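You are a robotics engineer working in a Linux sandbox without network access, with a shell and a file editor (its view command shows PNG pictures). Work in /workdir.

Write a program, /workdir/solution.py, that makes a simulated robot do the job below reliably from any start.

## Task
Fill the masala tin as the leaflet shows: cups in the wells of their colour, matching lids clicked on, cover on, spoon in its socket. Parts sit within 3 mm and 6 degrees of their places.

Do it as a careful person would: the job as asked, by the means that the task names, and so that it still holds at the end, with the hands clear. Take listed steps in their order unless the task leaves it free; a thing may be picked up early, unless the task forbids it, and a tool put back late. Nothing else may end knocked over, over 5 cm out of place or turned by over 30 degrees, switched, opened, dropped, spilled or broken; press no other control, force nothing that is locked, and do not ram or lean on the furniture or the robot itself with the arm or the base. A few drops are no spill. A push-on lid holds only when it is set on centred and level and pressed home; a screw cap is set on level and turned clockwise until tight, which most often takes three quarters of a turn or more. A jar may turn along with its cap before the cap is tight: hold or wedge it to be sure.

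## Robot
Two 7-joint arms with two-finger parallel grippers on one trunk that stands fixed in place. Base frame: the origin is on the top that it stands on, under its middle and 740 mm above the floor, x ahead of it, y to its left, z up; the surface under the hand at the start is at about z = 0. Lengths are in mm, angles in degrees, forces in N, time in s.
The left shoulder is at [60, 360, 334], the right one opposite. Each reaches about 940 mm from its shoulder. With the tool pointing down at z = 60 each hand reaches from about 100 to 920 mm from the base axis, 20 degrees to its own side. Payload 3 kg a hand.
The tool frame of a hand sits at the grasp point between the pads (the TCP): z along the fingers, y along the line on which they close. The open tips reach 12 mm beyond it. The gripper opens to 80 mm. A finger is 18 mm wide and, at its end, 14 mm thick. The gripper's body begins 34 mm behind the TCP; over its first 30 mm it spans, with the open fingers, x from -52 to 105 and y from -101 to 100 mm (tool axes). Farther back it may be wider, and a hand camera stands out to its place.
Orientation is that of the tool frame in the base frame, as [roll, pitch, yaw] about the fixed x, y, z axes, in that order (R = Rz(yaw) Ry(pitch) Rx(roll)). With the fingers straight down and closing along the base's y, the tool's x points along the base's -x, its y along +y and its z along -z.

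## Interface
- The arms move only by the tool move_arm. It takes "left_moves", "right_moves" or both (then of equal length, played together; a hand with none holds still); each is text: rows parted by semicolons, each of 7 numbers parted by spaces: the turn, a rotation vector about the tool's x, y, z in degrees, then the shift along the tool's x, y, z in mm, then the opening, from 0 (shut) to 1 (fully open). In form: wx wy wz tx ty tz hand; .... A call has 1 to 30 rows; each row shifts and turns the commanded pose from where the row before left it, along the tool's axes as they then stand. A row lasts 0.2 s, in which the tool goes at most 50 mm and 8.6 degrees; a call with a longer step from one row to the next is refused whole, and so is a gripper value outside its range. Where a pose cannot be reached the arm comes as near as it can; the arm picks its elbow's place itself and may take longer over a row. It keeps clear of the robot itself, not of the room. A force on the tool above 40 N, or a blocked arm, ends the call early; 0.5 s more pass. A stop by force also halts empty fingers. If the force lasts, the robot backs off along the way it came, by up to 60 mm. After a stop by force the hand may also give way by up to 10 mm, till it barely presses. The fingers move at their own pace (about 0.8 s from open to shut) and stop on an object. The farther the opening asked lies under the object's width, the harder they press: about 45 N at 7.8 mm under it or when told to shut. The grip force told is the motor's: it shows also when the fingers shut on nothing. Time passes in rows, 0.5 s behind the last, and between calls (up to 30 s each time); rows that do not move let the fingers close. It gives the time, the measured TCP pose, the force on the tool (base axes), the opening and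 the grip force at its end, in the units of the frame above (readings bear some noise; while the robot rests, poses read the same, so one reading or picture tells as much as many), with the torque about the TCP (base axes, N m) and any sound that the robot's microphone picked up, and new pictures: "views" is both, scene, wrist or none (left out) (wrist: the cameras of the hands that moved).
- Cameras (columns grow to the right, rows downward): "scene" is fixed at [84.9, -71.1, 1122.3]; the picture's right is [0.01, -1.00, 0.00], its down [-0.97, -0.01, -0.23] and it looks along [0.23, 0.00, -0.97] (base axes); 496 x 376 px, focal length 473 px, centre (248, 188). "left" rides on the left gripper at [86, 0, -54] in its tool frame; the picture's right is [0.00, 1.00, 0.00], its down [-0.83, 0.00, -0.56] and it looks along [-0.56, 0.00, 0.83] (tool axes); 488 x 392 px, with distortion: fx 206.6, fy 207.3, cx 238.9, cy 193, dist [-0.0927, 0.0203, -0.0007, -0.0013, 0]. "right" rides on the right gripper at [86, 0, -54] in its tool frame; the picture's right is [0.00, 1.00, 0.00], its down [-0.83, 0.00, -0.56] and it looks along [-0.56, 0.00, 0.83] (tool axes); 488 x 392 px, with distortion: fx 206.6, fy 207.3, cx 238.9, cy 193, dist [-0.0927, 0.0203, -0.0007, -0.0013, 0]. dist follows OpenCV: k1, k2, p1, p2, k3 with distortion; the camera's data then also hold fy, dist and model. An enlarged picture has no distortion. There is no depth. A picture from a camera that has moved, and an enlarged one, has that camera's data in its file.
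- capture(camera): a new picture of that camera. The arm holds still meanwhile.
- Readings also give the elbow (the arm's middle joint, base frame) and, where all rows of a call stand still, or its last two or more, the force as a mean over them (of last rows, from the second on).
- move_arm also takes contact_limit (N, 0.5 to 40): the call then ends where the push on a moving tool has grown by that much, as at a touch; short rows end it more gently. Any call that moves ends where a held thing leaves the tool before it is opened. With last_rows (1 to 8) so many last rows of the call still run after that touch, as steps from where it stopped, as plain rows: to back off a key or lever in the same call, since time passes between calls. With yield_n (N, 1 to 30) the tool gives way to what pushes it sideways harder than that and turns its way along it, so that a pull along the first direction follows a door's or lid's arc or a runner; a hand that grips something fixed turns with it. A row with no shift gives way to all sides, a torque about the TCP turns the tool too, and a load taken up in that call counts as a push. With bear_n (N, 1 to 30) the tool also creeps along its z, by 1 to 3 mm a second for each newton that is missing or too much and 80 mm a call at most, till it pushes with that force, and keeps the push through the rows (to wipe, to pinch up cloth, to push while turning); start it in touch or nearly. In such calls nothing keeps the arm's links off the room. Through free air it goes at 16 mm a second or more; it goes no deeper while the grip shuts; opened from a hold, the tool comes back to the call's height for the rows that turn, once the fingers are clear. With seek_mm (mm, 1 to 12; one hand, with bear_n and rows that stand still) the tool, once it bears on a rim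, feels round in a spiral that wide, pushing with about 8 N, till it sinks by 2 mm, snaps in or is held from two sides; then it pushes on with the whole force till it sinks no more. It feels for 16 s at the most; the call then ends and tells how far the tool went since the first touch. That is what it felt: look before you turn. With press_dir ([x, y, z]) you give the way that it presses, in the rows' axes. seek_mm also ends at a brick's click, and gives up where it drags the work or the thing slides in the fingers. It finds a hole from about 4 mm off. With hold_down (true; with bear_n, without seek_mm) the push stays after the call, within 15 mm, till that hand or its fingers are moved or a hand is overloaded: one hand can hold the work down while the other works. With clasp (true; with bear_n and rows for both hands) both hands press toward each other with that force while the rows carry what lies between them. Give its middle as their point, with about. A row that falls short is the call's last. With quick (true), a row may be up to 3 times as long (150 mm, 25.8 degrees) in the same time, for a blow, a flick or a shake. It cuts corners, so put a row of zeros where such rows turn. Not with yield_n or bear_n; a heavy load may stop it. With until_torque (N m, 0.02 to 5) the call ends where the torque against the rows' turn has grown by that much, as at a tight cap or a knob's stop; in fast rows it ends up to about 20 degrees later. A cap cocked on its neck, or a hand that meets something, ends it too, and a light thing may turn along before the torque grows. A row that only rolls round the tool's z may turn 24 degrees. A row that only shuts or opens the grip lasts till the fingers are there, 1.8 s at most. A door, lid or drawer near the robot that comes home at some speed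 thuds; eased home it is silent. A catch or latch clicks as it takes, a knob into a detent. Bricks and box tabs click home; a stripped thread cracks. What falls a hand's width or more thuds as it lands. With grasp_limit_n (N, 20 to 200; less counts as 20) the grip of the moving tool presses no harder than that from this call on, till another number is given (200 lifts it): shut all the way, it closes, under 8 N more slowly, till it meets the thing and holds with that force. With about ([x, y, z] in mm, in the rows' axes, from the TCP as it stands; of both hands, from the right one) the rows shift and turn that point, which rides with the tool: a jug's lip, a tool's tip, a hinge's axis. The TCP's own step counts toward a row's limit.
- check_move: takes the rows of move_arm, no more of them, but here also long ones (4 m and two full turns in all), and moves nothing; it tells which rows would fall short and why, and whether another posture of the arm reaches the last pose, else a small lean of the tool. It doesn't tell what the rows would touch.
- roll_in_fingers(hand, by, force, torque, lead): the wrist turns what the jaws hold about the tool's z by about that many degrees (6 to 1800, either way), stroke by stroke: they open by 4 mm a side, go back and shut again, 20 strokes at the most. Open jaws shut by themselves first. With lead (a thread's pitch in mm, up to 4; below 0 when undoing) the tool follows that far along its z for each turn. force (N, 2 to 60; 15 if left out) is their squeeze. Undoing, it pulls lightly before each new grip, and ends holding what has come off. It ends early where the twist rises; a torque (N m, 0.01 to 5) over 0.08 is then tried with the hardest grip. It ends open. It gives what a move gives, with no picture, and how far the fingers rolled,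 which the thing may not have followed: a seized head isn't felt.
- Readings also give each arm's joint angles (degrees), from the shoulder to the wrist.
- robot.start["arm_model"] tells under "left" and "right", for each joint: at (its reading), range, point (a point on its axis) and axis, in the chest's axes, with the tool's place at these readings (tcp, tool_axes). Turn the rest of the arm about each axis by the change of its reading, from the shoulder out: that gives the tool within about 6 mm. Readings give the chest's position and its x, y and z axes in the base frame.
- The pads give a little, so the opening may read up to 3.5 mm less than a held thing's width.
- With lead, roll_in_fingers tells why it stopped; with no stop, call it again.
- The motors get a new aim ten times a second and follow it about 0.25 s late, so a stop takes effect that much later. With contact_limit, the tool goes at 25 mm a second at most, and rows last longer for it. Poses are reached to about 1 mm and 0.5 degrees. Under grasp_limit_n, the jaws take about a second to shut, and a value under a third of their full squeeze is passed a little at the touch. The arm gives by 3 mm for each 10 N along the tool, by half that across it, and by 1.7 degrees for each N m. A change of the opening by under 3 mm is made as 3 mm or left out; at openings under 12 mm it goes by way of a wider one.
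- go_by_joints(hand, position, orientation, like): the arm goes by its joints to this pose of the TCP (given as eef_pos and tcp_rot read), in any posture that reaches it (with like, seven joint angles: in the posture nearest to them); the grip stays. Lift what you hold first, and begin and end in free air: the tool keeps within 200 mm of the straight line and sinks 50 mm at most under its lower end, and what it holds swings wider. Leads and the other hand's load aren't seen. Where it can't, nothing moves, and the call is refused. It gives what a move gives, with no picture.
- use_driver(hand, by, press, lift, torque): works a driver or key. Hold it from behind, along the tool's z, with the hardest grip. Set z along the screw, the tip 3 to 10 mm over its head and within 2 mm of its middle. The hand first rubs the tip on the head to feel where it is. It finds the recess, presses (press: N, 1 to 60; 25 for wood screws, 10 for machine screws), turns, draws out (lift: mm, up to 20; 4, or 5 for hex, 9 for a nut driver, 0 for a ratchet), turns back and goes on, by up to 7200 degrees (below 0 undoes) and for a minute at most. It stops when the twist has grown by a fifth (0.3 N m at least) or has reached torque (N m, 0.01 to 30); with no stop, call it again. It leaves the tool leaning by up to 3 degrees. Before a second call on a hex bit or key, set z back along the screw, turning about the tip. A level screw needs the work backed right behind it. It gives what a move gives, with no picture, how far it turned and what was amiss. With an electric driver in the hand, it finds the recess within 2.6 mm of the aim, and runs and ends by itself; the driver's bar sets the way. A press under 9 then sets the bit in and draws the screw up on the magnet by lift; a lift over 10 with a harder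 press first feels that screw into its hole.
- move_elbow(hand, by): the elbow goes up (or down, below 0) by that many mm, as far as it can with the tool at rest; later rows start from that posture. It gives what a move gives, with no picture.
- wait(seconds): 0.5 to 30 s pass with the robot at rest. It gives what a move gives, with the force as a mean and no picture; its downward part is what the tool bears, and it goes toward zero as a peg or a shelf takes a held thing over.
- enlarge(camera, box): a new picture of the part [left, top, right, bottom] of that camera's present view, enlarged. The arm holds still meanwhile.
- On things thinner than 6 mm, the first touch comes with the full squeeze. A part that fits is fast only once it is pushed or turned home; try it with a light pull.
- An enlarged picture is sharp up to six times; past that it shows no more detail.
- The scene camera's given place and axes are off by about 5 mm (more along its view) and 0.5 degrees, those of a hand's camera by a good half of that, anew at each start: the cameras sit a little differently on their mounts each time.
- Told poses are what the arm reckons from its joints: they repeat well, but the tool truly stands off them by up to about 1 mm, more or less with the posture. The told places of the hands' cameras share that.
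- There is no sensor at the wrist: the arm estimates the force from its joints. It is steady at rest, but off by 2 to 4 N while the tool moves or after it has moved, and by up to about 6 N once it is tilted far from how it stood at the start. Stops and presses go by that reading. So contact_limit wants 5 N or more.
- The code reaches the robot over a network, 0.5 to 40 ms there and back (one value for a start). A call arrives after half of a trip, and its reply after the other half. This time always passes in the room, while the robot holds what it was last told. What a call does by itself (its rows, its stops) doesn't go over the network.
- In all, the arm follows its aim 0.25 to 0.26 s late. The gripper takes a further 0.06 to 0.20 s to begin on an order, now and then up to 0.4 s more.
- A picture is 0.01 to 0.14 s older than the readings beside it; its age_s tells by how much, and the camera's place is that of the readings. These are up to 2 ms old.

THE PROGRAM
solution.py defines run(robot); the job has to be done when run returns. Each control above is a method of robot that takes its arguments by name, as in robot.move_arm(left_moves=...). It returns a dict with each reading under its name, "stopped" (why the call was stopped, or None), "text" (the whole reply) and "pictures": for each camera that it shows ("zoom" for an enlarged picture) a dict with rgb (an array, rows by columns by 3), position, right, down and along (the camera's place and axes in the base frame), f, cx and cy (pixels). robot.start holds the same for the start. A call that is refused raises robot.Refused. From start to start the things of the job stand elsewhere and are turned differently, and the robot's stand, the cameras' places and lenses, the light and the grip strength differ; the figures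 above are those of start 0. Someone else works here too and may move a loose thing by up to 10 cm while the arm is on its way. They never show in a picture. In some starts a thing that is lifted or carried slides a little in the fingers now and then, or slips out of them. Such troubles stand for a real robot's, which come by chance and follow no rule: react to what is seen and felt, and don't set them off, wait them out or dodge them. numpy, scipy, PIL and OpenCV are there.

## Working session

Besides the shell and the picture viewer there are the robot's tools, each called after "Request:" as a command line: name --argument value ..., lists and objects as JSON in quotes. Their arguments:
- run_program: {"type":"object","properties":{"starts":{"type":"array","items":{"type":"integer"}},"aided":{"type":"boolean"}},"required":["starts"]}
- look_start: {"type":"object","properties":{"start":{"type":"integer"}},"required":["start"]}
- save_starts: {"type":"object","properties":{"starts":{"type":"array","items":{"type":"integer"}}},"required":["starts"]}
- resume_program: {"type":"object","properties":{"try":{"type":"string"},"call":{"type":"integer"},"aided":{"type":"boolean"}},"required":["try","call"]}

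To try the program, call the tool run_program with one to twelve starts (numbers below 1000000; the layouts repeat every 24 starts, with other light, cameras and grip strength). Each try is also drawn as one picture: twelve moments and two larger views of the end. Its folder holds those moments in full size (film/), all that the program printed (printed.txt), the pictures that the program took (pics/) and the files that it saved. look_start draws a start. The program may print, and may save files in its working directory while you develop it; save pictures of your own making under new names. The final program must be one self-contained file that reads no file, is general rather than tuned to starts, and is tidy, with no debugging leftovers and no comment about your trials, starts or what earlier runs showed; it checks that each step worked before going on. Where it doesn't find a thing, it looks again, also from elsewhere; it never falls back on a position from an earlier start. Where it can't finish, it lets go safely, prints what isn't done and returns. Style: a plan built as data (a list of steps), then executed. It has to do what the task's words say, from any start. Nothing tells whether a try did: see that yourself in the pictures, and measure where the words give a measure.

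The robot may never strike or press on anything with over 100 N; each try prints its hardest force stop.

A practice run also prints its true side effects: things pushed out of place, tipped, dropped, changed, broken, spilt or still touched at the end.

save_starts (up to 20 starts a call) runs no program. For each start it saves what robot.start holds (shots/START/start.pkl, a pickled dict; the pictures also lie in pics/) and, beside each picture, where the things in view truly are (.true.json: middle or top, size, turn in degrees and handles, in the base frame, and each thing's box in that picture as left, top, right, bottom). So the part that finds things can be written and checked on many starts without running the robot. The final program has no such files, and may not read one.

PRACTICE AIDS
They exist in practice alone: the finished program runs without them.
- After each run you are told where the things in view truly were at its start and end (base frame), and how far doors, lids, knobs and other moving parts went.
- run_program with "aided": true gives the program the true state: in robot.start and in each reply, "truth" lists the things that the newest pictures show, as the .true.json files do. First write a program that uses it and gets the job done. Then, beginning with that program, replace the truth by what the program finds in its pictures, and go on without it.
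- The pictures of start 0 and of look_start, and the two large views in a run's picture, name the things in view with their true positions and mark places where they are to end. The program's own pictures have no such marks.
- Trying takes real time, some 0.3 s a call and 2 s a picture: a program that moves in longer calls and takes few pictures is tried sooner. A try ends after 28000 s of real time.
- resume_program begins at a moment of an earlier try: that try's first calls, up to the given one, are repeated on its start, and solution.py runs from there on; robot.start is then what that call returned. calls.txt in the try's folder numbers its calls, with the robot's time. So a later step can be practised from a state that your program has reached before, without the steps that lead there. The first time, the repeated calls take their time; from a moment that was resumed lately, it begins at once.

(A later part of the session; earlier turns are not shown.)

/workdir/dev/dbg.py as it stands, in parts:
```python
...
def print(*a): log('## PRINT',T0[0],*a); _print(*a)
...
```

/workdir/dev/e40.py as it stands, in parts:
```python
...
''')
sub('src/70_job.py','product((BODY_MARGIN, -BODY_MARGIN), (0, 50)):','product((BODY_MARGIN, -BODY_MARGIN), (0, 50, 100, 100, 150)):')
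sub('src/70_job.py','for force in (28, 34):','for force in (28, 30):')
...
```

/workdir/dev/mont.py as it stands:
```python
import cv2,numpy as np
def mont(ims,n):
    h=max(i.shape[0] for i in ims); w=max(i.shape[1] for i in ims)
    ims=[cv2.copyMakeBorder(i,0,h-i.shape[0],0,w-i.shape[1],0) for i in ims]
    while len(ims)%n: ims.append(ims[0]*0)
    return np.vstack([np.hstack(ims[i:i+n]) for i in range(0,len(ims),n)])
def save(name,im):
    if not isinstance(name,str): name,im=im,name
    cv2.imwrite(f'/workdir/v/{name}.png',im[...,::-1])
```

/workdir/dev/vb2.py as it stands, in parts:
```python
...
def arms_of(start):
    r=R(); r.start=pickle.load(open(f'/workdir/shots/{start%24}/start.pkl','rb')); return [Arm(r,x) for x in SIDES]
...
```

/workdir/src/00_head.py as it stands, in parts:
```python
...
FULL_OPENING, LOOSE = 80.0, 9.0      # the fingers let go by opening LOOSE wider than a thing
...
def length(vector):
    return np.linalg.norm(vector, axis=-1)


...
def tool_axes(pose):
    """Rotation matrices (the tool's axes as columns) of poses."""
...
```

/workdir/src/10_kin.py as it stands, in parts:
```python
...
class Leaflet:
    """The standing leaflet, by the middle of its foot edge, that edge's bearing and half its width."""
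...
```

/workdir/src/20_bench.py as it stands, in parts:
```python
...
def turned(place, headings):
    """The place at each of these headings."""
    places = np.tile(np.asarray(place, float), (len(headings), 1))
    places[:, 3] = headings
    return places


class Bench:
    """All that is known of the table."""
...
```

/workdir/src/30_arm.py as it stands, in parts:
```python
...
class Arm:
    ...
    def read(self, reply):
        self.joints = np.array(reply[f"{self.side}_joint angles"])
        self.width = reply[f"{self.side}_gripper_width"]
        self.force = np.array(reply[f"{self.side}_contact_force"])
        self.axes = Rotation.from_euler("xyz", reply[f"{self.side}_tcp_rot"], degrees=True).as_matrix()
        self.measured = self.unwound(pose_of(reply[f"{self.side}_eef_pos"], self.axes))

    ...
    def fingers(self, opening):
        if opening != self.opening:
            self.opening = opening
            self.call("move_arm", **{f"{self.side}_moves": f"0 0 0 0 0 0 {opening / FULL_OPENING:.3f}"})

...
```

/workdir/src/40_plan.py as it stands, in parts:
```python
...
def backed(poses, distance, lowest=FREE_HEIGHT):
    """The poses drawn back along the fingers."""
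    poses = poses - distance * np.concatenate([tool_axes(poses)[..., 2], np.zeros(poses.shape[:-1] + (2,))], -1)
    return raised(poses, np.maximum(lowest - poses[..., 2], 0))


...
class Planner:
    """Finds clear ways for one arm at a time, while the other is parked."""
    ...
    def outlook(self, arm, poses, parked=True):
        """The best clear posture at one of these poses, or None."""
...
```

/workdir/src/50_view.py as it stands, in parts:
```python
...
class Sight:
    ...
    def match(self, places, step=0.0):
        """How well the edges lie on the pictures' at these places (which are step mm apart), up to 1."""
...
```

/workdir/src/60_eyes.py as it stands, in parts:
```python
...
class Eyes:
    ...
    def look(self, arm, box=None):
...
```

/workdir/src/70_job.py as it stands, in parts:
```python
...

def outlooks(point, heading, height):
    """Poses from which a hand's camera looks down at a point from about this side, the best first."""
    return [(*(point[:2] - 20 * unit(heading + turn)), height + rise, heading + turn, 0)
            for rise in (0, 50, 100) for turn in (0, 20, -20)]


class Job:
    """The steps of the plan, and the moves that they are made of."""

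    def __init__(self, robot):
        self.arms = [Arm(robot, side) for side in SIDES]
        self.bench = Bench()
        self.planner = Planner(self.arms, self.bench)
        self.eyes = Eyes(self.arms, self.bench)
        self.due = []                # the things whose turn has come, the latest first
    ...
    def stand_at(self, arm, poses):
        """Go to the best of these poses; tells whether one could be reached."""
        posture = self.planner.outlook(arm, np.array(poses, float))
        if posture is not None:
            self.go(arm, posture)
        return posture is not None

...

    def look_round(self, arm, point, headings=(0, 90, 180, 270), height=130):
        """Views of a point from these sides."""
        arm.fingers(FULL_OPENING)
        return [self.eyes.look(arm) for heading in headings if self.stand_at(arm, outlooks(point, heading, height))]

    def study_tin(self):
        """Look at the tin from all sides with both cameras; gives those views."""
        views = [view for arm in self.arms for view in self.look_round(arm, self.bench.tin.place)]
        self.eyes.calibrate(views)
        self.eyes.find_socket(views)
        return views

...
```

View /workdir/v/a.png

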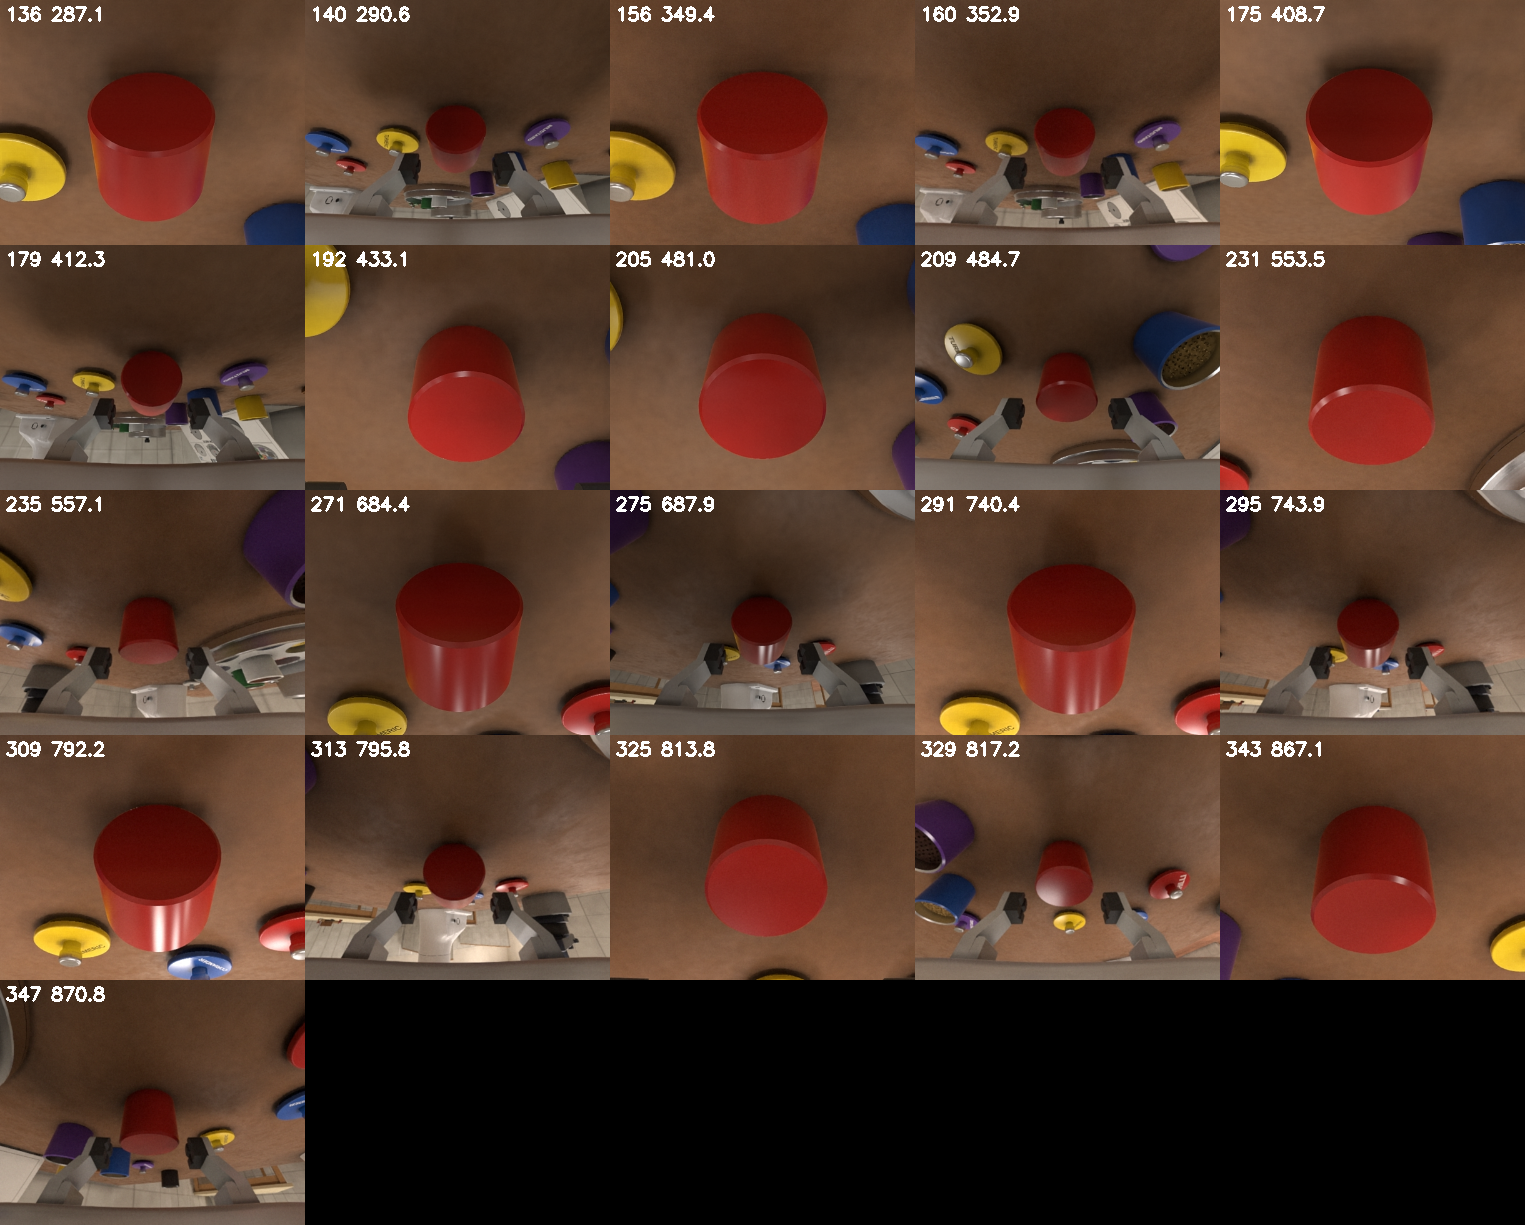

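```bash
cd /workdir; sed -n 1,286p src/50_view.py
```

```text
# ------------------------------------------------------- pictures and outlines

CLEAR_EDGE = 0.05                    # a step in tone that stands out of the grain
FLIP = (1, -1, -1)                   # turns a thing's axes upside down


class View:
    """One picture of a hand's camera: where points fall in it, what hides them, and its edges."""

    def __init__(self, picture, arm, spheres):
        self.arm, self.spheres = arm, spheres
        self.size = np.array(picture["rgb"].shape[1::-1])
        self.told = np.array(picture["position"], float)
        self.axes = np.array([picture["right"], picture["down"], picture["along"]], float)
        self.focal = np.array([picture["f"], picture.get("fy", picture["f"])])
        self.centre = np.array([picture["cx"], picture["cy"]]) - 0.5
        self.lens = picture.get("dist", np.zeros(5))
        # Tones are logarithms of the colours, so that an edge is as strong in the shade as in the light.
        self.tone = np.log(cv2.GaussianBlur(picture["rgb"].astype(np.float32), (0, 0), 0.7) + 18)
        self.cast, self.tensors = np.zeros(3), {}

    @property
    def eye(self):
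        return self.told + self.arm.mount @ self.axes

    def project(self, points):
        """Pixels of points; those that the lens doesn't take in fall far outside the picture."""
        local = (points - self.eye) @ self.axes.T
        depth = np.maximum(local[..., 2], 1e-3)
        x, y = local[..., 0] / depth, local[..., 1] / depth
        k1, k2, p1, p2, _ = self.lens
        r2 = x * x + y * y
        gain = 1 + r2 * (k1 + k2 * r2)
        pixels = np.stack([x * gain + 2 * p1 * x * y + p2 * (r2 + 2 * x * x),
                           y * gain + 2 * p2 * x * y + p1 * (r2 + 2 * y * y)], -1) * self.focal + self.centre
        return np.where(r2[..., None] < 3.5, pixels, -1e3)

    def normals(self, points, tangents):
        """Pixels of an outline's points, and the outline's normals there."""
        pixels = self.project(points)
        along = self.project(points + 0.1 * tangents) - pixels
        return pixels, along[..., ::-1] * (1, -1) / (length(along)[..., None] + 1e-9)

    def scale(self, point):
        """Pixels to the mm at this point."""
        return self.focal[0] / length(point - self.eye)

    def sees(self, points, tubes=(), leaflet=None):
        """Which points lie in the picture, hidden neither by the robot nor by tubes (x, y, bore, radius, bottom, top)."""
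        pixels, rays = self.project(points), self.eye - points
        clear = np.all((pixels > 2) & (pixels < self.size - 3), -1)
        towards = self.eye - self.spheres[:, :3]
        share = np.clip(rays @ towards.T / (rays * rays).sum(-1)[..., None], 0, 1)
        missed = (towards * towards).sum(1) - share * (2 * rays @ towards.T - share * (rays * rays).sum(-1)[..., None])
        clear &= np.all(missed > self.spheres[:, 3] ** 2, -1)
        for x, y, bore, radius, bottom, top in tubes:
            low, high = (np.clip((z - points[..., 2]) / rays[..., 2], 0, 1)[..., None] for z in (bottom + 0.5, top - 0.5))
            first, last = (points[..., :2] - (x, y) + share * rays[..., :2] for share in (low, high))
            span = last - first
            nearest = first + span * np.clip(-(first * span).sum(-1) / ((span * span).sum(-1) + 1e-9), 0, 1)[..., None]
            clear &= ((low == high)[..., 0] | (length(nearest) > radius - 0.7)
                      | (np.maximum(length(first), length(last)) < bore + 0.7))
        if leaflet is not None:
            for share in np.linspace(0, 0.7, 15):
                clear &= leaflet.gap(at_height(points + share * rays, 0)) > 8
        return clear

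    def edginess(self, pixels, normals, blur):
        """How clearly an edge runs across these normals, from -1 (it runs along them) to 1."""
        if blur not in self.tensors:
            self.tensors[blur] = edge_field(self.tone, blur)
        field = sample(self.tensors[blur], pixels)
        return field[..., 0] * (normals[..., 0] ** 2 - normals[..., 1] ** 2) + field[..., 1] * 2 * normals.prod(-1)

    def nearest_edges(self, pixels, normals, reach):
        """How many pixels along each normal the likeliest edge lies, and how much to make of it."""
        steps = np.arange(-int(2 * reach) - 2, int(2 * reach) + 3) / 2
        profiles = sample(self.tone, pixels[:, None] + steps[:, None] * normals[:, None])
        slopes, steps = length(profiles[:, 4:] - profiles[:, :-4]), steps[2:-2]
        peaks = np.zeros_like(slopes)
        peaks[:, 1:-1] = slopes[:, 1:-1] * (slopes[:, 1:-1] >= np.maximum(slopes[:, 2:], slopes[:, :-2]))
        peaks = peaks ** 2 / (peaks ** 2 + (3 * CLEAR_EDGE) ** 2) * (1 - (steps / (reach + 0.5)) ** 2) ** 2
        return steps[peaks.argmax(1)], peaks.max(1)

    def tones(self, points, tubes=(), leaflet=None):
        """The tones at those of the points that it sees."""
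        points = points[self.sees(points, tubes, leaflet)]
        return sample(self.tone, self.project(points)) if len(points) else np.zeros((0, 3))

    def balance(self, tubes, leaflet):
        """Take the camera's cast and exposure out of the tones, by what the bare table looks like."""
        table = at_height(np.array(list(product(range(100, 600, 15), range(-600, 600, 15)))), 0)
        tones = self.tones(table[length(table - self.eye) < 2.5 * self.eye[2]], tubes, leaflet)
        self.cast = np.median(tones if len(tones) > 20 else self.tone.reshape(-1, 3), 0)
        self.tone -= self.cast


def sample(image, pixels):
    flat = pixels.reshape(-1, pixels.shape[-2], 2).astype(np.float32)
    return cv2.remap(image, flat, None, cv2.INTER_LINEAR, borderMode=cv2.BORDER_REPLICATE).reshape(*pixels.shape[:-1], -1)


def edge_field(tone, blur):
    """Edges as vectors at twice their normal's angle: near 1 long where they are clear, near 0 in grain."""
    smooth = cv2.GaussianBlur(tone, (0, 0), blur)
    gx, gy = (cv2.Sobel(smooth, -1, *order, scale=blur / 8) for order in ((1, 0), (0, 1)))
    xx, yy, xy = (gx * gx).sum(-1), (gy * gy).sum(-1), (gx * gy).sum(-1)
    return np.dstack([xx - yy, 2 * xy]) / (xx + yy + CLEAR_EDGE ** 2)[..., None]


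def circle(radius, z, centre=(0, 0), spacing=3.0):
    """Points (with their tangents beside them) round a level circle."""
    angles = np.linspace(0, 360, max(12, int(2 * np.pi * radius / spacing)), endpoint=False)
    return np.hstack([at_height(radius * unit(angles) + centre, z), at_height(unit(angles + 90), 0)])


def line(first, last, spacing=3.0):
    first, last = np.array(first, float), np.array(last, float)
    points = np.linspace(first, last, int(length(last - first) / spacing) + 2)
    return np.hstack([points, np.broadcast_to((last - first) / length(last - first), points.shape)])


def flanks(radius, first, last, eye):
    """The two edges of a rod between these points, as seen from the eye."""
    first, last = np.array(first, float), np.array(last, float)
    axis = (last - first) / length(last - first)
    towards = eye - first - (eye - first) @ axis * axis
    if length(towards) < 1.3 * radius:
        return np.zeros((0, 6))
    near, towards = radius / length(towards), towards / length(towards)
    offsets = [radius * (near * towards + side * np.sqrt(1 - near ** 2) * np.cross(axis, towards)) for side in (-1, 1)]
    return np.vstack([line(first + offset, last + offset) for offset in offsets])


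def halves(radius, z, eye, centre=(0, 0), spacing=3.0):
    """The part of a level circle that faces the eye, and the part that faces away."""
    points = circle(radius, z, centre, spacing)
    near = ((eye[:2] - points[:, :2]) * (points[:, :2] - centre)).sum(1) > 0
    return points[near], points[~near]


def bowl_edge(long, wide, spacing):
    """An edge of the rim of the spoon's bowl, but for where the handle joins it."""
    edge = circle(1, 0, spacing=spacing) * (long / 2, wide / 2, 1, long, wide, 1)
    edge[:, 3:] /= length(edge[:, 3:])[:, None]
    return edge[edge[:, 0] > -0.45 * long] + (BOWL_MIDDLE, 0, BOWL_RIM, 0, 0, 0)


def outline_of(kind, eye):
    """The edges of a kind of thing that show from an eye at this point, both in the thing's axes."""
    if kind == "cup":
        parts = [flanks(CUP_RADIUS, (0, 0, 3), (0, 0, CUP_HEIGHT - 3), eye), *halves(CUP_RADIUS - 0.2, 0.3, eye)[:1 + (eye[2] < -10)]]
        parts += ([circle(CUP_LIP, CUP_HEIGHT), circle(CUP_LIP - 1.5, CUP_HEIGHT - 1.3, spacing=5)] if eye[2] > CUP_HEIGHT + 10
                  else [halves(CUP_RADIUS - 0.5, CUP_HEIGHT, eye)[0]])
    elif kind == "lid" and eye[2] < 0:
        parts = [halves(LID_RADIUS, LID_TOP - 0.5, eye)[0], halves(LID_RADIUS, LID_PLUG, eye)[1],
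                 circle(PLUG_RADIUS - 1, 0), halves(PLUG_RADIUS - 0.5, LID_PLUG, eye)[0]]
    elif kind == "lid":
        top = circle(LID_RADIUS, LID_TOP)
        parts = [top[top[:, :2] @ unit(bearing(eye)) > -0.88 * LID_RADIUS], halves(LID_RADIUS - 0.2, LID_PLUG, eye, spacing=2)[0],
                 halves(LID_KNOB, LID_HEIGHT - 0.2, eye, spacing=2)[1], halves(LID_KNOB, LID_HEIGHT - 1.5, eye, spacing=2)[0]]
    elif kind == "cover":
        parts = [circle(COVER_WINDOW, COVER_TOP, spacing=6), circle(COVER_RADIUS - 0.5, COVER_TOP - 0.3, spacing=6),
                 halves(COVER_KNOB - 0.5, COVER_HEIGHT - 0.5, eye)[1]]
    elif kind == "spoon":
        parts = [flanks(np.interp(along + 5, *TAPER), (along, 0, 0), (along + 9, 0, 0), eye) for along in range(-38, 23, 12)]
        end = circle(HANDLE_RADIUS - 0.3, HANDLE_END + 0.3, spacing=2)[:, [2, 0, 1, 5, 3, 4]]
        parts += [end[end[:, 1:3] @ unit(bearing(eye[1:])) * np.sign(eye[0] - HANDLE_END) > 1.5],
                  bowl_edge(BOWL_LENGTH, BOWL_WIDTH, 0.25)]
    elif kind == "bowl":
        parts = [bowl_edge(BOWL_LENGTH, BOWL_WIDTH, 0.12), bowl_edge(*BOWL_HOLLOW, 0.12)]
    elif kind == "socket":
        parts = [circle(radius, SOCKET_TOP, (SOCKET_ARM, 0), 2) for radius in (SOCKET_RADIUS, SOCKET_BORE)]
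    elif kind == "closed tin":
        parts = [outline_of("tin", eye), outline_of("cover", eye - (0, 0, TIN_LEDGE)) + (0, 0, TIN_LEDGE, 0, 0, 0)]
    else:
        parts = [outline_of("socket", eye)] + [circle(radius, RIM_TOP, spacing=6) for radius in (RIM_RADIUS, RIM_BORE)]
        parts += [circle(WELL_RADIUS, WELL_TOP, centre, 4) for centre in WELLS]
        parts += [halves(LABEL_RADIUS, WELL_FLOOR + 0.5, eye, centre, 4)[1] for centre in WELLS]
    return np.vstack(parts)


def patches_of(thing, eye):
    """Patches (points in the thing's axes) whose colour tells the thing, each with the tone that it should have."""
    if thing.kind == "lid":
        return [(np.vstack([ring(radius, LID_TOP * (eye[2] > 0), 16) for radius in (15, 20)]), PAINTS[thing.spice][0])]
    if thing.kind == "cup":
        wall = np.vstack([ring(CUP_RADIUS, z, 24) for z in (14, 22, 30, 36)])
        facing = (wall[:, :2] * (eye - wall)[:, :2]).sum(1) > 0.2 * CUP_RADIUS * length(eye - wall)
        bottom = np.vstack([ring(radius, 0, 10) for radius in (5, 11)])
        mouth = bottom + (0, 0, CUP_HEIGHT)
        shown = bottom[bottom[:, 2] - 0.8 * length(eye[:2]) > eye[2]], wall[facing], mouth[mouth[:, 2] + 30 < eye[2]]
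        return list(zip(shown, PAINTS[thing.spice]))
    if thing.kind == "spoon":
        return [(line((-35, y, z), (25, y, z))[:, :3], tone) for y, z, tone in ((0, 4, WOOD), (-20, -6, 0), (20, -6, 0))]
    return []


def tone_gap(seen, expected):
    """How unlike two tones are; light and shade count for little."""
    gap = np.asarray(seen) - expected
    return length(gap - 0.7 * gap.mean(-1, keepdims=True))


def placed(outline, axes, origin):
    """An outline's points and tangents in the base frame, for one frame of a thing or a batch of them."""
    axes = np.swapaxes(axes, -1, -2)
    return outline[:, :3] @ axes + origin[..., None, :], outline[:, 3:] @ axes


class Sight:
    """The edges of a thing at about this place that some views should show, and their fit to the pictures."""

    def __init__(self, views, kind, place, tubes=(), leaflet=None, flipped=False):
        self.kind, self.place, self.parts, self.share = kind, np.array(place, float), [], 0.0
        self.hiding, self.flipped = (tubes, leaflet), flipped
        axes, origin = self.frame(self.place)
        for view in views:
            outline = outline_of(kind, (view.eye - origin) @ axes)
            points = placed(outline, axes, origin)[0]
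            shown = view.sees(points, tubes, leaflet)
            self.share = max(self.share, shown.mean())
            if shown.sum() > 8:
                self.parts.append((view, outline[shown], view.scale(points[shown].mean(0))))
        self.lever = np.r_[1, 1, 1, 2 * [np.radians(np.sqrt(outline[:, :3].var(0).sum()))]]

    def frame(self, places):
        """The thing's axes and origin at these places."""
        return thing_axes(places) * (FLIP if self.flipped else 1), places[..., :3]

    def match(self, places, step=0.0):
        """How well the edges lie on the pictures' at these places (which are step mm apart), up to 1."""
        total, count = np.zeros(places.shape[:-1]), 0
        for view, outline, scale in self.parts:
            blur = 2 ** (np.round(2 * np.log2(max(1, 0.6 * step * scale))) / 2)
            outline = outline[::1 + len(outline) // 90] if step else outline
            total += view.edginess(*view.normals(*placed(outline, *self.frame(places))), blur).sum(-1)
            count += len(outline)
        return total / max(count, 1)

    @property
    def score(self):
        return float(self.match(self.place))

    def misfit(self, thing):
        """How far the colours here are from the thing's."""
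        (axes, origin), gaps = self.frame(self.place), []
        for patch in zip(*[patches_of(thing, (view.eye - origin) @ axes) for view, _, _ in self.parts]):
            tones = np.vstack([view.tones(origin + points @ axes.T, *self.hiding)
                               for (view, _, _), (points, _) in zip(self.parts, patch)])
            if len(tones) > 4:
                gaps.append(tone_gap(np.median(tones, 0), patch[0][1]))
        return max(gaps, default=1.0 if thing.spice else 0.0)

    def search(self, span):
        """Go to the best place within this span of each of its five numbers, from coarse to fine."""
        span = np.array(span, float)
        extents = (2 * span * self.lever)[span > 0]
        step = max(1.5, (extents.prod() / 2500) ** (1 / len(extents)))
        counts = 2 * np.ceil(span * self.lever / step).astype(int) + 1
        places = self.place + np.array(list(product(*map(np.linspace, -span, span, counts))))
        around = np.array(list(product(*[(-1, 0, 1) if free else (0,) for free in span]))) / self.lever
        while True:
            places = places[np.argsort(-self.match(places, step))[:600 // len(around) // 4 + 4]]
            if step <= 1.5:
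                self.place = places[0]
                return self
            step /= 2
            places = (places[:, None] + step * around).reshape(-1, 5)

    def refine(self, spread):
        """Pull the edges onto those near them; spread tells how far each number of the place may be off."""
        guess, spread = self.place, np.array(spread, float)
        for reach in (2.2, 1.6, 1.2, 0.9, 0.7, 0.6):
            stiffness, pull = np.eye(5), (guess - self.place) / (spread + 1e-9)
            for view, outline, scale in self.parts:
                pixels, normals = view.normals(*placed(outline, *self.frame(self.place)))
                offsets, weights = view.nearest_edges(pixels, normals, max(reach * scale, 1.5))
                nudged = view.project(placed(outline, *self.frame(self.place + 0.05 * np.eye(5)))[0])
                rates = ((nudged - pixels) * normals).sum(-1).T / (0.05 * scale) * spread
                weighted = rates.T * weights * min(scale, 2.5) ** 2 / 2
                stiffness, pull = stiffness + weighted @ rates, pull + weighted @ offsets / scale
            self.place = self.place + np.linalg.solve(stiffness, pull) * spread
        return self
```

```bash
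cd /workdir; ls -lt dev | head -14; cat dev/xlib.py; cat dev/flip.py; grep -l "fall.pkl" dev/*.py; du -sh runs; df -h . | tail -1; nproc
```

```text
total 268660
-rw-r--r-- 1 agent agent    110872 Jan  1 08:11 solution_063.py
-rw-r--r-- 1 agent agent       805 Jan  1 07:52 blocked.py
-rw-r--r-- 1 agent agent    110078 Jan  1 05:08 solution_046.py
-rw-r--r-- 1 agent agent      1193 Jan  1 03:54 snaps.py
-rw-r--r-- 1 agent agent       318 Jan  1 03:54 calls.py
-rw-r--r-- 1 agent agent       620 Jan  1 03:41 endpics2.py
-rw-r--r-- 1 agent agent    109845 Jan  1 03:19 solution_042.py
-rw-r--r-- 1 agent agent      1116 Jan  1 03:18 f7.py
-rw-r--r-- 1 agent agent       879 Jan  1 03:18 f6.py
-rw-r--r-- 1 agent agent      1325 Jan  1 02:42 flip.py
-rw-r--r-- 1 agent agent       719 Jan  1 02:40 f5.py
-rw-r--r-- 1 agent agent      1324 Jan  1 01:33 s10.py
-rw-r--r-- 1 agent agent      1612 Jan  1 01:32 s9.py
import numpy as np, cv2, pickle, time, os
from scipy.spatial.transform import Rotation as Rot
LOG=[]
def log(*a):
    s=' '.join(str(np.round(x,2).tolist()) if isinstance(x,np.ndarray) else (f'{x:.2f}' if isinstance(x,float) else str(x)) for x in a)
    open('log.txt','a').write(s+'\n')
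def down(h,pitch=0,roll=0):
    return Rot.from_euler('z',h,degrees=True).as_matrix()@Rot.from_euler('y',pitch,degrees=True).as_matrix()@Rot.from_euler('x',roll,degrees=True).as_matrix()@np.diag([-1.,1,-1])
class X:
    def __init__(s,robot):
        s.r=robot; s.last=dict(robot.start); s.open={h:s.last[h+'_gripper_width']/80 if s.last[h+'_gripper_force']<5 else 0. for h in('left','right')}
        s.open={h:min(1,v) for h,v in s.open.items()}
    def call(s,name,**k):
        r=getattr(s.r,name)(**k); s.last.update(r); return r
    def pose(s,h): return np.array(s.last[h+'_eef_pos'],float),Rot.from_euler('xyz',s.last[h+'_tcp_rot'],degrees=True).as_matrix()
    def rows(s,h,wps,step=45,turn=8,op=None):
        p,R=s.pose(h); out=[]; op=s.open[h] if op is None else op
        for q,Q in wps:
            q=np.array(q,float); Q=R if Q is None else Q
            w=Rot.from_matrix(R.T@Q).as_rotvec(degrees=True)
            n=int(max(1,np.ceil(np.linalg.norm(q-p)/step),np.ceil(np.linalg.norm(w)/turn)))
            d=(q-p)/n; dR=Rot.from_rotvec(w/n,degrees=True).as_matrix()
            for i in range(n):
                out.append(list(w/n)+list(R.T@d)+[op]); R=R@dR
            p=q
        return out
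    @staticmethod
    def txt(rows): return ';'.join(' '.join(f'{v:.3f}' for v in r) for r in rows)
    def go(s,h,*wps,step=45,turn=8,op=None,**k):
        if op is not None: s.open[h]=op
        rows=s.rows(h,wps,step,turn)
        while len(rows)>30:
            r=s.call('move_arm',**{h+'_moves':s.txt(rows[:30])}); rows=rows[30:]
        r=s.call('move_arm',**{h+'_moves':s.txt(rows)},**k)
        p,R=s.pose(h); Q=wps[-1][1]
        log('go',h,'t',r['t'],'to',np.array(wps[-1][0],float),'err',p-wps[-1][0],'rot',0 if Q is None else Rot.from_matrix(R.T@Q).as_rotvec(degrees=True),'F',r[h+'_contact_force'],'w',r[h+'_gripper_width'],r[h+'_gripper_force'],'stop',r['stopped'],s.extra(r))
        return r
    def extra(s,r):
        return [l for l in r['text'].split('\n') if not l.startswith(('t:','left_','right_','chest','left joints','right joints','pictures'))]
    def grip(s,h,op,**k):
        s.open[h]=op
        r=s.call('move_arm',**{h+'_moves':f'0 0 0 0 0 0 {op}'},**k)
        log('grip',h,'t',r['t'],'w',r[h+'_gripper_width'],r[h+'_gripper_force'],'F',r[h+'_contact_force'],r['stopped'],s.extra(r)); return r
    def check(s,h,*wps):
        return s.r.check_move(**{h+'_moves':s.txt(s.rows(h,wps,1e9,170))})
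    def truth(s):
        t=s.last['truth']; t=t['things'] if isinstance(t,dict) else t
        return {x['name']:x for x in t}
def proj(p,P):
    d=np.array(P,float)-p['position']; z=d@p['along']
    x,y=(d@p['right'])/z,(d@p['down'])/z
    if 'dist' in p:
        k=p['dist']; r2=x*x+y*y; f=1+k[0]*r2+k[1]*r2*r2
        x,y=x*f+2*k[2]*x*y+k[3]*(r2+2*x*x),y*f+k[2]*(r2+2*y*y)+2*k[3]*x*y
    return p['cx']+p['f']*x,p['cy']+p.get('fy',p['f'])*y
class Y(X):
    """poses as x,y,z,heading,pitch"""
    def __init__(s,robot):
        X.__init__(s,robot); s.hd={'left':0.,'right':0.}; s.D=[]
    def p5(s,h):
        p,R=s.pose(h); hd=np.degrees(np.arctan2(-R[0,1],R[1,1])); hd+=360*round((s.hd[h]-hd)/360)
        return np.r_[p,hd,np.degrees(np.arctan2(R[2,0],-R[2,2]))]
    def to(s,h,*ps,**k):
        a=s.p5(h); w=[]
        for b in ps:
            b=np.array(list(b)+[0]*(5-len(b)),float); n=int(max(1,np.ceil(abs(b-a)[3:].sum()/60)))
            for i in range(1,n+1):
                c=a+(b-a)*i/n; w.append((c[:3],down(c[3],c[4])))
            a=b
        s.hd[h]=a[3]
        return s.go(h,*w,**k)
    def shot(s,tag,h,box=None):
        r=s.r.capture(camera=h) if box is None else s.r.enlarge(camera=h,box=box)
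        if 'truth' in r: s.last['truth']=r['truth']
        p=list(r['pictures'].values())[0]; s.D.append((tag,h,s.pose(h),s.last[h+'_gripper_width'],p,r.get('truth')))
        pickle.dump(s.D,open('d.pkl','wb')); return p
    def tell(s,*names):
        T=s.truth(); log('   truth',[(n,T[n]['centre'],T[n]['yaw'],T[n]['tilt'],T[n]['foot_top_z']) for n in names if n in T])


# ==== practice only: lay each lid upside down, often next to another thing
DONE=set(); RNG=[]
_bring=Job.bring_home
def bring_home(self,thing):
    if thing.kind=='lid' and thing.name not in DONE and len(DONE)<4:
        DONE.add(thing.name)
        if not RNG: RNG.append(np.random.default_rng(int(abs(self.arms[0].robot.start['left_eef_pos'][0]*1000+self.arms[0].robot.start['pictures']['scene']['position'][0]*977))))
        r=RNG[0]; b=self.bench; self.find_lost()
        for _ in range(6):
            loose=[t for t in b.known(thing) if not t.home]; o=loose[r.integers(len(loose))]
            xy=o.place[:2]+(KINDS[o.kind].columns[0][2]+r.uniform(32,60))*unit(r.uniform(0,360))
            C=b.columns(thing)
            if (length(C[:,:2]-xy)-C[:,3]).min()<30 or xy[0]<170: continue
            P=turned(np.r_[xy,0,0,0],ALL_ROUND[::2]); goals=np.vstack([P+(0,0,53,0,s*104) for s in(-1,1)])
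            holds=[h for h in holds_on(thing) if h.lean==-30]
            tr=self.planner.transfer(thing,holds,goals)
            if tr:
                arm=tr.arm; way=self.take(thing,tr); arm.slide(*way); self.let_go(arm)
                thing.place=np.r_[thing.place[:2],0,0,0]; thing.lost=True; log('## FLIP',thing.name,xy,'by',o.name); raise Trouble('flipped')
    return _bring(self,thing)
Job.bring_home=bring_home
dev/f0.py
dev/f1.py
12G	runs
/dev/vda        252G   14G   68G  17% /
2
```

```bash
cd /workdir; cat dev/f0.py dev/f1.py dev/ds.py dev/vlib.py | cut -c1-260 | head -150; ls -la dev/*.pkl; grep -h "## fallen" runs/*/log.txt | grep cup | wc -l
```

```text
# collect the cases of fallen things
from vb2 import *
import os
cases=pickle.load(open('fall.pkl','rb')) if os.path.exists('fall.pkl') else {}
for r in sorted(glob.glob(f'/workdir/runs/{sys.argv[1]}*')):
    run=r.split('/')[-1]; L=open(r+'/log.txt').read().split('\n'); D=None; pics=[]; rep={}
    for l in L:
        if l.startswith('      pic'): pics.append(int(l.split()[1]))
        if l.startswith('## fallen'):
            w=l.split(); k=w.index('True' if 'True' in w[2:5] else 'False'); name=' '.join(w[2:k]); n=int(w[k+1])
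            D=D or ds(run); ds_=[dict(D[i]) for i in pics[-n:]]; t=ds_[-1]['truth'].get(name)
            if t is None: continue
            key=(name,tuple(t['centre'])); rep[key]=rep.get(key,0)+1
            if rep[key]>2: continue
            for d in ds_: d['pic']=dict(d['pic'],rgb=cv2.imencode('.png',d['pic']['rgb'])[1])
            cases[f'{run[:3]}_{run[9:]}_{pics[-1]}']=(name,ds_,t)
pickle.dump(cases,open('fall.pkl','wb')); print(len(cases))
from vb2 import *
CASES=pickle.load(open('/workdir/dev/fall.pkl','rb'))
LAST=[]; _r=Sight.refine
def refine(s,a): LAST.append(s); return _r(s,a)
Sight.refine=refine
def case(k):
    name,D,t=CASES[k]; arms=arms_of(0); D=[dict(d,pic=dict(d['pic'],rgb=cv2.imdecode(d['pic']['rgb'],1))) for d in D]
    V=[view(d,arms) for d in D]; b=bench_of(D[-1]); return Eyes(arms,b),V,b.things[name],t
if __name__=='__main__':
  for k in [k for k in CASES if any(a in k for a in sys.argv[1:])] if sys.argv[1][0]!='%' else list(CASES)[int(sys.argv[1][1:])::2]:
    E,V,th,t=case(k); t0=time.time(); LAST.clear(); r=E.find_fallen(V,th)
    c=th.place[:3]+thing_axes(th.place)[:,2]*{'cup':21,'lid':12,'cover':43}[th.kind]; e=c-t['centre']; bad=not r or length(e)>6 or abs(th.place[4]-t["tilt"])>10
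    print('BAD' if bad else 'ok ',k,th.name,r,f'{time.time()-t0:.0f}s',e,round(th.place[4]),'true',t['centre'],t['tilt'],sorted([(round(f.score,2),round(float(f.misfit(th)),2),int(length(f.place[3:])),int(length(f.frame(f.place)[1]+f.frame(f.place)[0][:,2]*{'c
import pickle,cv2,numpy as np,glob
from mont import mont,save
def ds(run):
    f=open(glob.glob(f'/workdir/runs/{run}*/d.pkl')[0],'rb'); out=[]
    while True:
        try: d=pickle.load(f)
        except EOFError: return out
        d['pic']['rgb']=cv2.imdecode(d['pic']['rgb'],1); out.append(d)
import numpy as np, cv2, json, glob
from scipy.spatial.transform import Rotation as Rot
from scipy.optimize import least_squares
from mont import *
def loadpic(f):
    p=json.load(open(f[:-4]+'.json')); p={k:(np.array(v) if isinstance(v,list) else v) for k,v in p.items()}
    p['rgb']=cv2.imread(f)[...,::-1].copy(); return p
class V:
    def __init__(s,p,m=np.zeros(6),off=0.5):
        s.p=p; s.rgb=p['rgb']; s.im=cv2.GaussianBlur(p['rgb'].astype('f4'),(0,0),0.7); s.off=off; s.set(m)
    def set(s,m):
        p=s.p; A=np.array([p['right'],p['down'],p['along']])
        s.o=p['position']+A.T@m[3:]; s.A=Rot.from_rotvec(m[:3],degrees=True).as_matrix().T@A
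    def proj(s,P):
        p=s.p; d=(np.asarray(P,float)-s.o)@s.A.T; x,y=d[...,0]/d[...,2],d[...,1]/d[...,2]
        if 'dist' in p:
            k=p['dist']; r2=x*x+y*y; f=1+k[0]*r2+k[1]*r2*r2
            x,y=x*f+2*k[2]*x*y+k[3]*(r2+2*x*x),y*f+k[2]*(r2+2*y*y)+2*k[3]*x*y
        o=s.off if 'dist' in p else 0.5
        return np.stack([p['cx']-o+p['f']*x,p['cy']-o+p.get('fy',p['f'])*y],-1)
    def at(s,uv):
        sh=uv.shape[:-1]; u=uv.reshape(-1,sh[-1],2).astype('f4')
        return cv2.remap(s.im,u[...,0],u[...,1],cv2.INTER_LINEAR,borderValue=(np.nan,)*3).reshape(sh+(3,))
def circ(c,r,n=72):
    a=np.arange(n)*2*np.pi/n
    return np.asarray(c,float)+r*np.stack([np.cos(a),np.sin(a),0*a],-1)
def edges(v,c,r,reach,n=72,chroma=False):
    uv=v.proj(circ(c,r,n)); t=np.roll(uv,-1,0)-np.roll(uv,1,0); nr=np.stack([t[:,1],-t[:,0]],-1); nr/=np.linalg.norm(nr,axis=1)[:,None]
    d=np.arange(-reach-1,reach+1.01,.25); pr=v.at(uv[:,None]+d[None,:,None]*nr[:,None])
    if chroma: pr=pr-pr.mean(-1,keepdims=True)
    g=np.nan_to_num(np.linalg.norm(pr[:,8:]-pr[:,:-8],axis=-1)); k=g.argmax(1); ok=(k>0)&(k<g.shape[1]-1)&(g.max(1)>8)
    return uv+d[4:-4][k][:,None]*nr,nr,ok
-rw-r--r-- 1 agent agent  39223735 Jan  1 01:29 dev/aims.pkl
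-rw-r--r-- 1 agent agent 172270926 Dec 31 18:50 dev/fall.pkl
-rw-r--r-- 1 agent agent  62583326 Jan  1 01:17 dev/fall_lids.pkl
-rw-r--r-- 1 agent agent       252 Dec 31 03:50 dev/g1.pkl
234
```

```bash
cd /workdir/dev; cat vb2.py | cut -c1-300; cat drop2.py | cut -c1-260; python3 - <<'E'
import glob,re,collections
seen=set(); C=collections.Counter()
for f in sorted(glob.glob('/workdir/runs/*/log.txt')):
    for l in open(f):
        m=re.match(r'## fallen (\w+) cup (\w+) (\d+) \S+ (\S+) true (.*)',l)
        if m and m[2]=='True':
            p=eval(m[4])
            if 60<abs(p[4])<120:
                k=(f,m[1],round(p[0]/20),round(p[1]/20))
                if k not in seen: seen.add(k); C[m[1]]+=1
print(C,sum(C.values()),sorted({k[0].split('/')[3][:3] for k in seen}))
E
```

```text
import glob,pickle,time,sys
exec(''.join(open(f).read() for f in sorted(glob.glob('/workdir/src/[0-7]*.py'))))
from ds import *
np.set_printoptions(suppress=True,linewidth=200,precision=1)
class R: pass
def arms_of(start):
    r=R(); r.start=pickle.load(open(f'/workdir/shots/{start%24}/start.pkl','rb')); return [Arm(r,x) for x in SIDES]
def view(d,arms,mounts=None):
    a=arms[SIDES.index(d['side'])]
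    for x,m in zip(arms,mounts or d['mounts']): x.mount=m
    v=View(d['pic'],a,d['spheres']); v.colour=d['pic']['rgb'].astype('f4'); v.cast=d['cast']; v.tone-=d['cast']; return v
def views(D,idx,arms):
    out=[]
    for i in idx:
        v=view(D[i],arms,D[-1]['mounts'])
        if D[i]['zoom']: v.tone-=D[i-1]['cast']
        out.append(v)
    return out
def bench_of(d):
    b=Bench()
    for n,(p,h,l) in d['things'].items():
        t=b.things[n]; t.place,t.home,t.lost=(None if p is None else p.copy()),h,l
    b.wells=d['wells']; b.leaflet=Leaflet(*d['leaflet']); return b
def tplace(d,n):
    t=d['truth'][n]; c=np.array(t['centre'][:2])
    if n=='tin': return np.r_[c-14.5*unit(t['yaw']),0,t['yaw'],0]
    return np.r_[c,t['foot_top_z'][0],0,0]
def draw(v,pts,sc=2,im=None,col=(0,255,0)):
    if im is None: im=cv2.resize(np.clip(255*(v.colour/255)**.7,0,255).astype('u1'),None,fx=sc,fy=sc,interpolation=cv2.INTER_CUBIC)
    for u in v.project(pts): cv2.circle(im,tuple(int(x*16) for x in (u+.5)*sc-.5),12,col,-1,cv2.LINE_AA,4)
    return im

# ==== practice only: let the cover and the spoon fall, and misplace the tin in the program's mind
DONE=set(); RNG=[]
def rng(robot):
    if not RNG: RNG.append(np.random.default_rng(int(abs(robot.start['left_eef_pos'][0]*1000+robot.start['pictures']['scene']['position'][0]*977))))
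    return RNG[0]
_slide=Arm.slide
def slide(self,*way,**k):
    t=self.held
    if t is not None and not k and t.name not in DONE and ((t.kind=='cover' and len(way)==2) or (t.kind=='spoon' and len(way)==3 and rng(self.robot).random()<.6)):
        DONE.add(t.name); rows,poses=self.rows(way,ROW_SHIFT,ROW_TURN); i=int(rng(self.robot).uniform(.2,1)*len(rows))
        rows=rows[:i+1]+[' '.join(r.split()[:6]+[f'{(self.width+20)/80:.3f}']) for r in (rows[i+1:]+['0 0 0 0 0 0 0']*2)[:2]]
        for f in range(0,len(rows),30): self.call('move_arm',**{f'{self.side}_moves':';'.join(rows[f:f+30])})
        self.take_stock(); self.opening=1; self.fingers(0); log('## DROP',t.name,poses[i]); self.check_grip()
    return _slide(self,*way,**k)
Arm.slide=slide
_fetch=Job.fetch
def fetch(self,thing):
    r=rng(self.arms[0].robot); late=r.random()<.5
    def fake():
        if 'tin'+thing.name not in DONE and r.random()<(.3 if thing.kind in('cover','spoon') else .12):
            d=np.r_[r.uniform(15,90)*unit(r.uniform(0,360)),0,r.uniform(-12,12),0]; self.bench.put(self.bench.tin,self.bench.tin.place+d); log('## FAKE TIN',d)
        DONE.add('tin'+thing.name)
    fake(); return _fetch(self,thing)
Job.fetch=fetch
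Counter({'fennel': 12, 'turmeric': 9, 'mustard': 8, 'coriander': 7, 'cumin': 6, 'chilli': 6, 'masala': 2}) 50 ['027', '028', '034', '040']
```

```bash
cd /workdir; python3 - <<'E'
p='src/70_job.py'; s=open(p).read()
old=s[s.index('def outlooks('):s.index('class Job:')]
new='''def outlooks(point, heading, height, pitch=0):
    """Poses from which a hand's camera looks down at a point from about this side, the best first."""
    aims = turned(np.r_[point[:2], 0, 0, pitch], heading + np.array([0, 20, -20]))
    aims[:, :3] += 20 * tool_axes(aims)[..., 0]
    return np.vstack([backed(aims, height + rise) for rise in (0, 50, 100)])


'''
s=s.replace(old,new)
old=s[s.index('    def look_round('):s.index('    def study_tin(')]
new='''    def look_round(self, arm, point, height=130, pitches=(0,)):
        """Views of a point from four sides, each at the first of these pitches that the arm can take there."""
        arm.fingers(FULL_OPENING)
        return [self.eyes.look(arm) for heading in (0, 90, 180, 270)
                if any(self.stand_at(arm, outlooks(point, heading, height, pitch)) for pitch in pitches)]

'''
s=s.replace(old,new)
open(p,'w').write(s)
E
grep -n "look_round\|FREE_HEIGHT =" src/*.py; cat > dev/cov.py <<'E'
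from vb2 import *
arms=arms_of(22); b=Bench(); b.leaflet=Leaflet(np.array([640.,-100.]),90.,218.); P=Planner(arms,b)
pitches=eval(sys.argv[1]); H=int(sys.argv[2])
for x in (0,50,100,150,200,260,600):
    row=[]
    for y in range(0,721,80):
        if length(np.array([x,y])-arms[0].chain.base)<130 or np.hypot(x,y)<80: row.append('   -   '); continue
        n=[0,0]; n0=[0,0]
        for k,a in enumerate(arms):
            for h in (0,90,180,270):
                for p in pitches:
                    if P.outlook(a,outlooks(np.array([x,y]),h,H,p)) is not None: n[k]+=1; n0[k]+=p==0; break
        row.append(f'{n0[0]}{n0[1]}>{n[0]}{n[1]}  ')
    print(f'{x:4}',' '.join(row),flush=True)
E
cd dev; time python3 cov.py "(0,20,-20,40)" 170
```

```text
src/10_kin.py:5:FREE_HEIGHT = 104.0                  # a TCP this high passes over all that stands on the table
src/70_job.py:71:    def look_round(self, arm, point, height=130, pitches=(0,)):
src/70_job.py:79:        views = [view for arm in self.arms for view in self.look_round(arm, self.bench.tin.place)]
src/70_job.py:90:                    views += self.look_round(arm, spot, height=height)
src/70_job.py:298:            views = self.look_round(arm, thing.place)
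   0    -    20>42   00>32   00>40      -       -    00>40   00>40   40>40   30>30  
  50    -    43>44   01>44      -       -       -       -    00>40   40>40   30>30  
 100 44>44   44>44   01>44      -       -       -       -    00>40   40>40   30>30  
 150 44>44   44>44   02>44   00>44      -       -    00>40   00>40   40>40   30>40  
 200 44>44   44>44   24>44   02>44   00>44   00>43   00>40   20>40   40>40   30>40  
 260 44>44   44>44   44>44   04>44   01>44   02>44   00>41   40>41   40>40   30>40  
 600 44>44   44>44   44>44   42>44   40>44   40>44   40>42   40>41   40>40   30>40  
real	0m4.017s
user	0m4.144s
sys	0m0.032s
```

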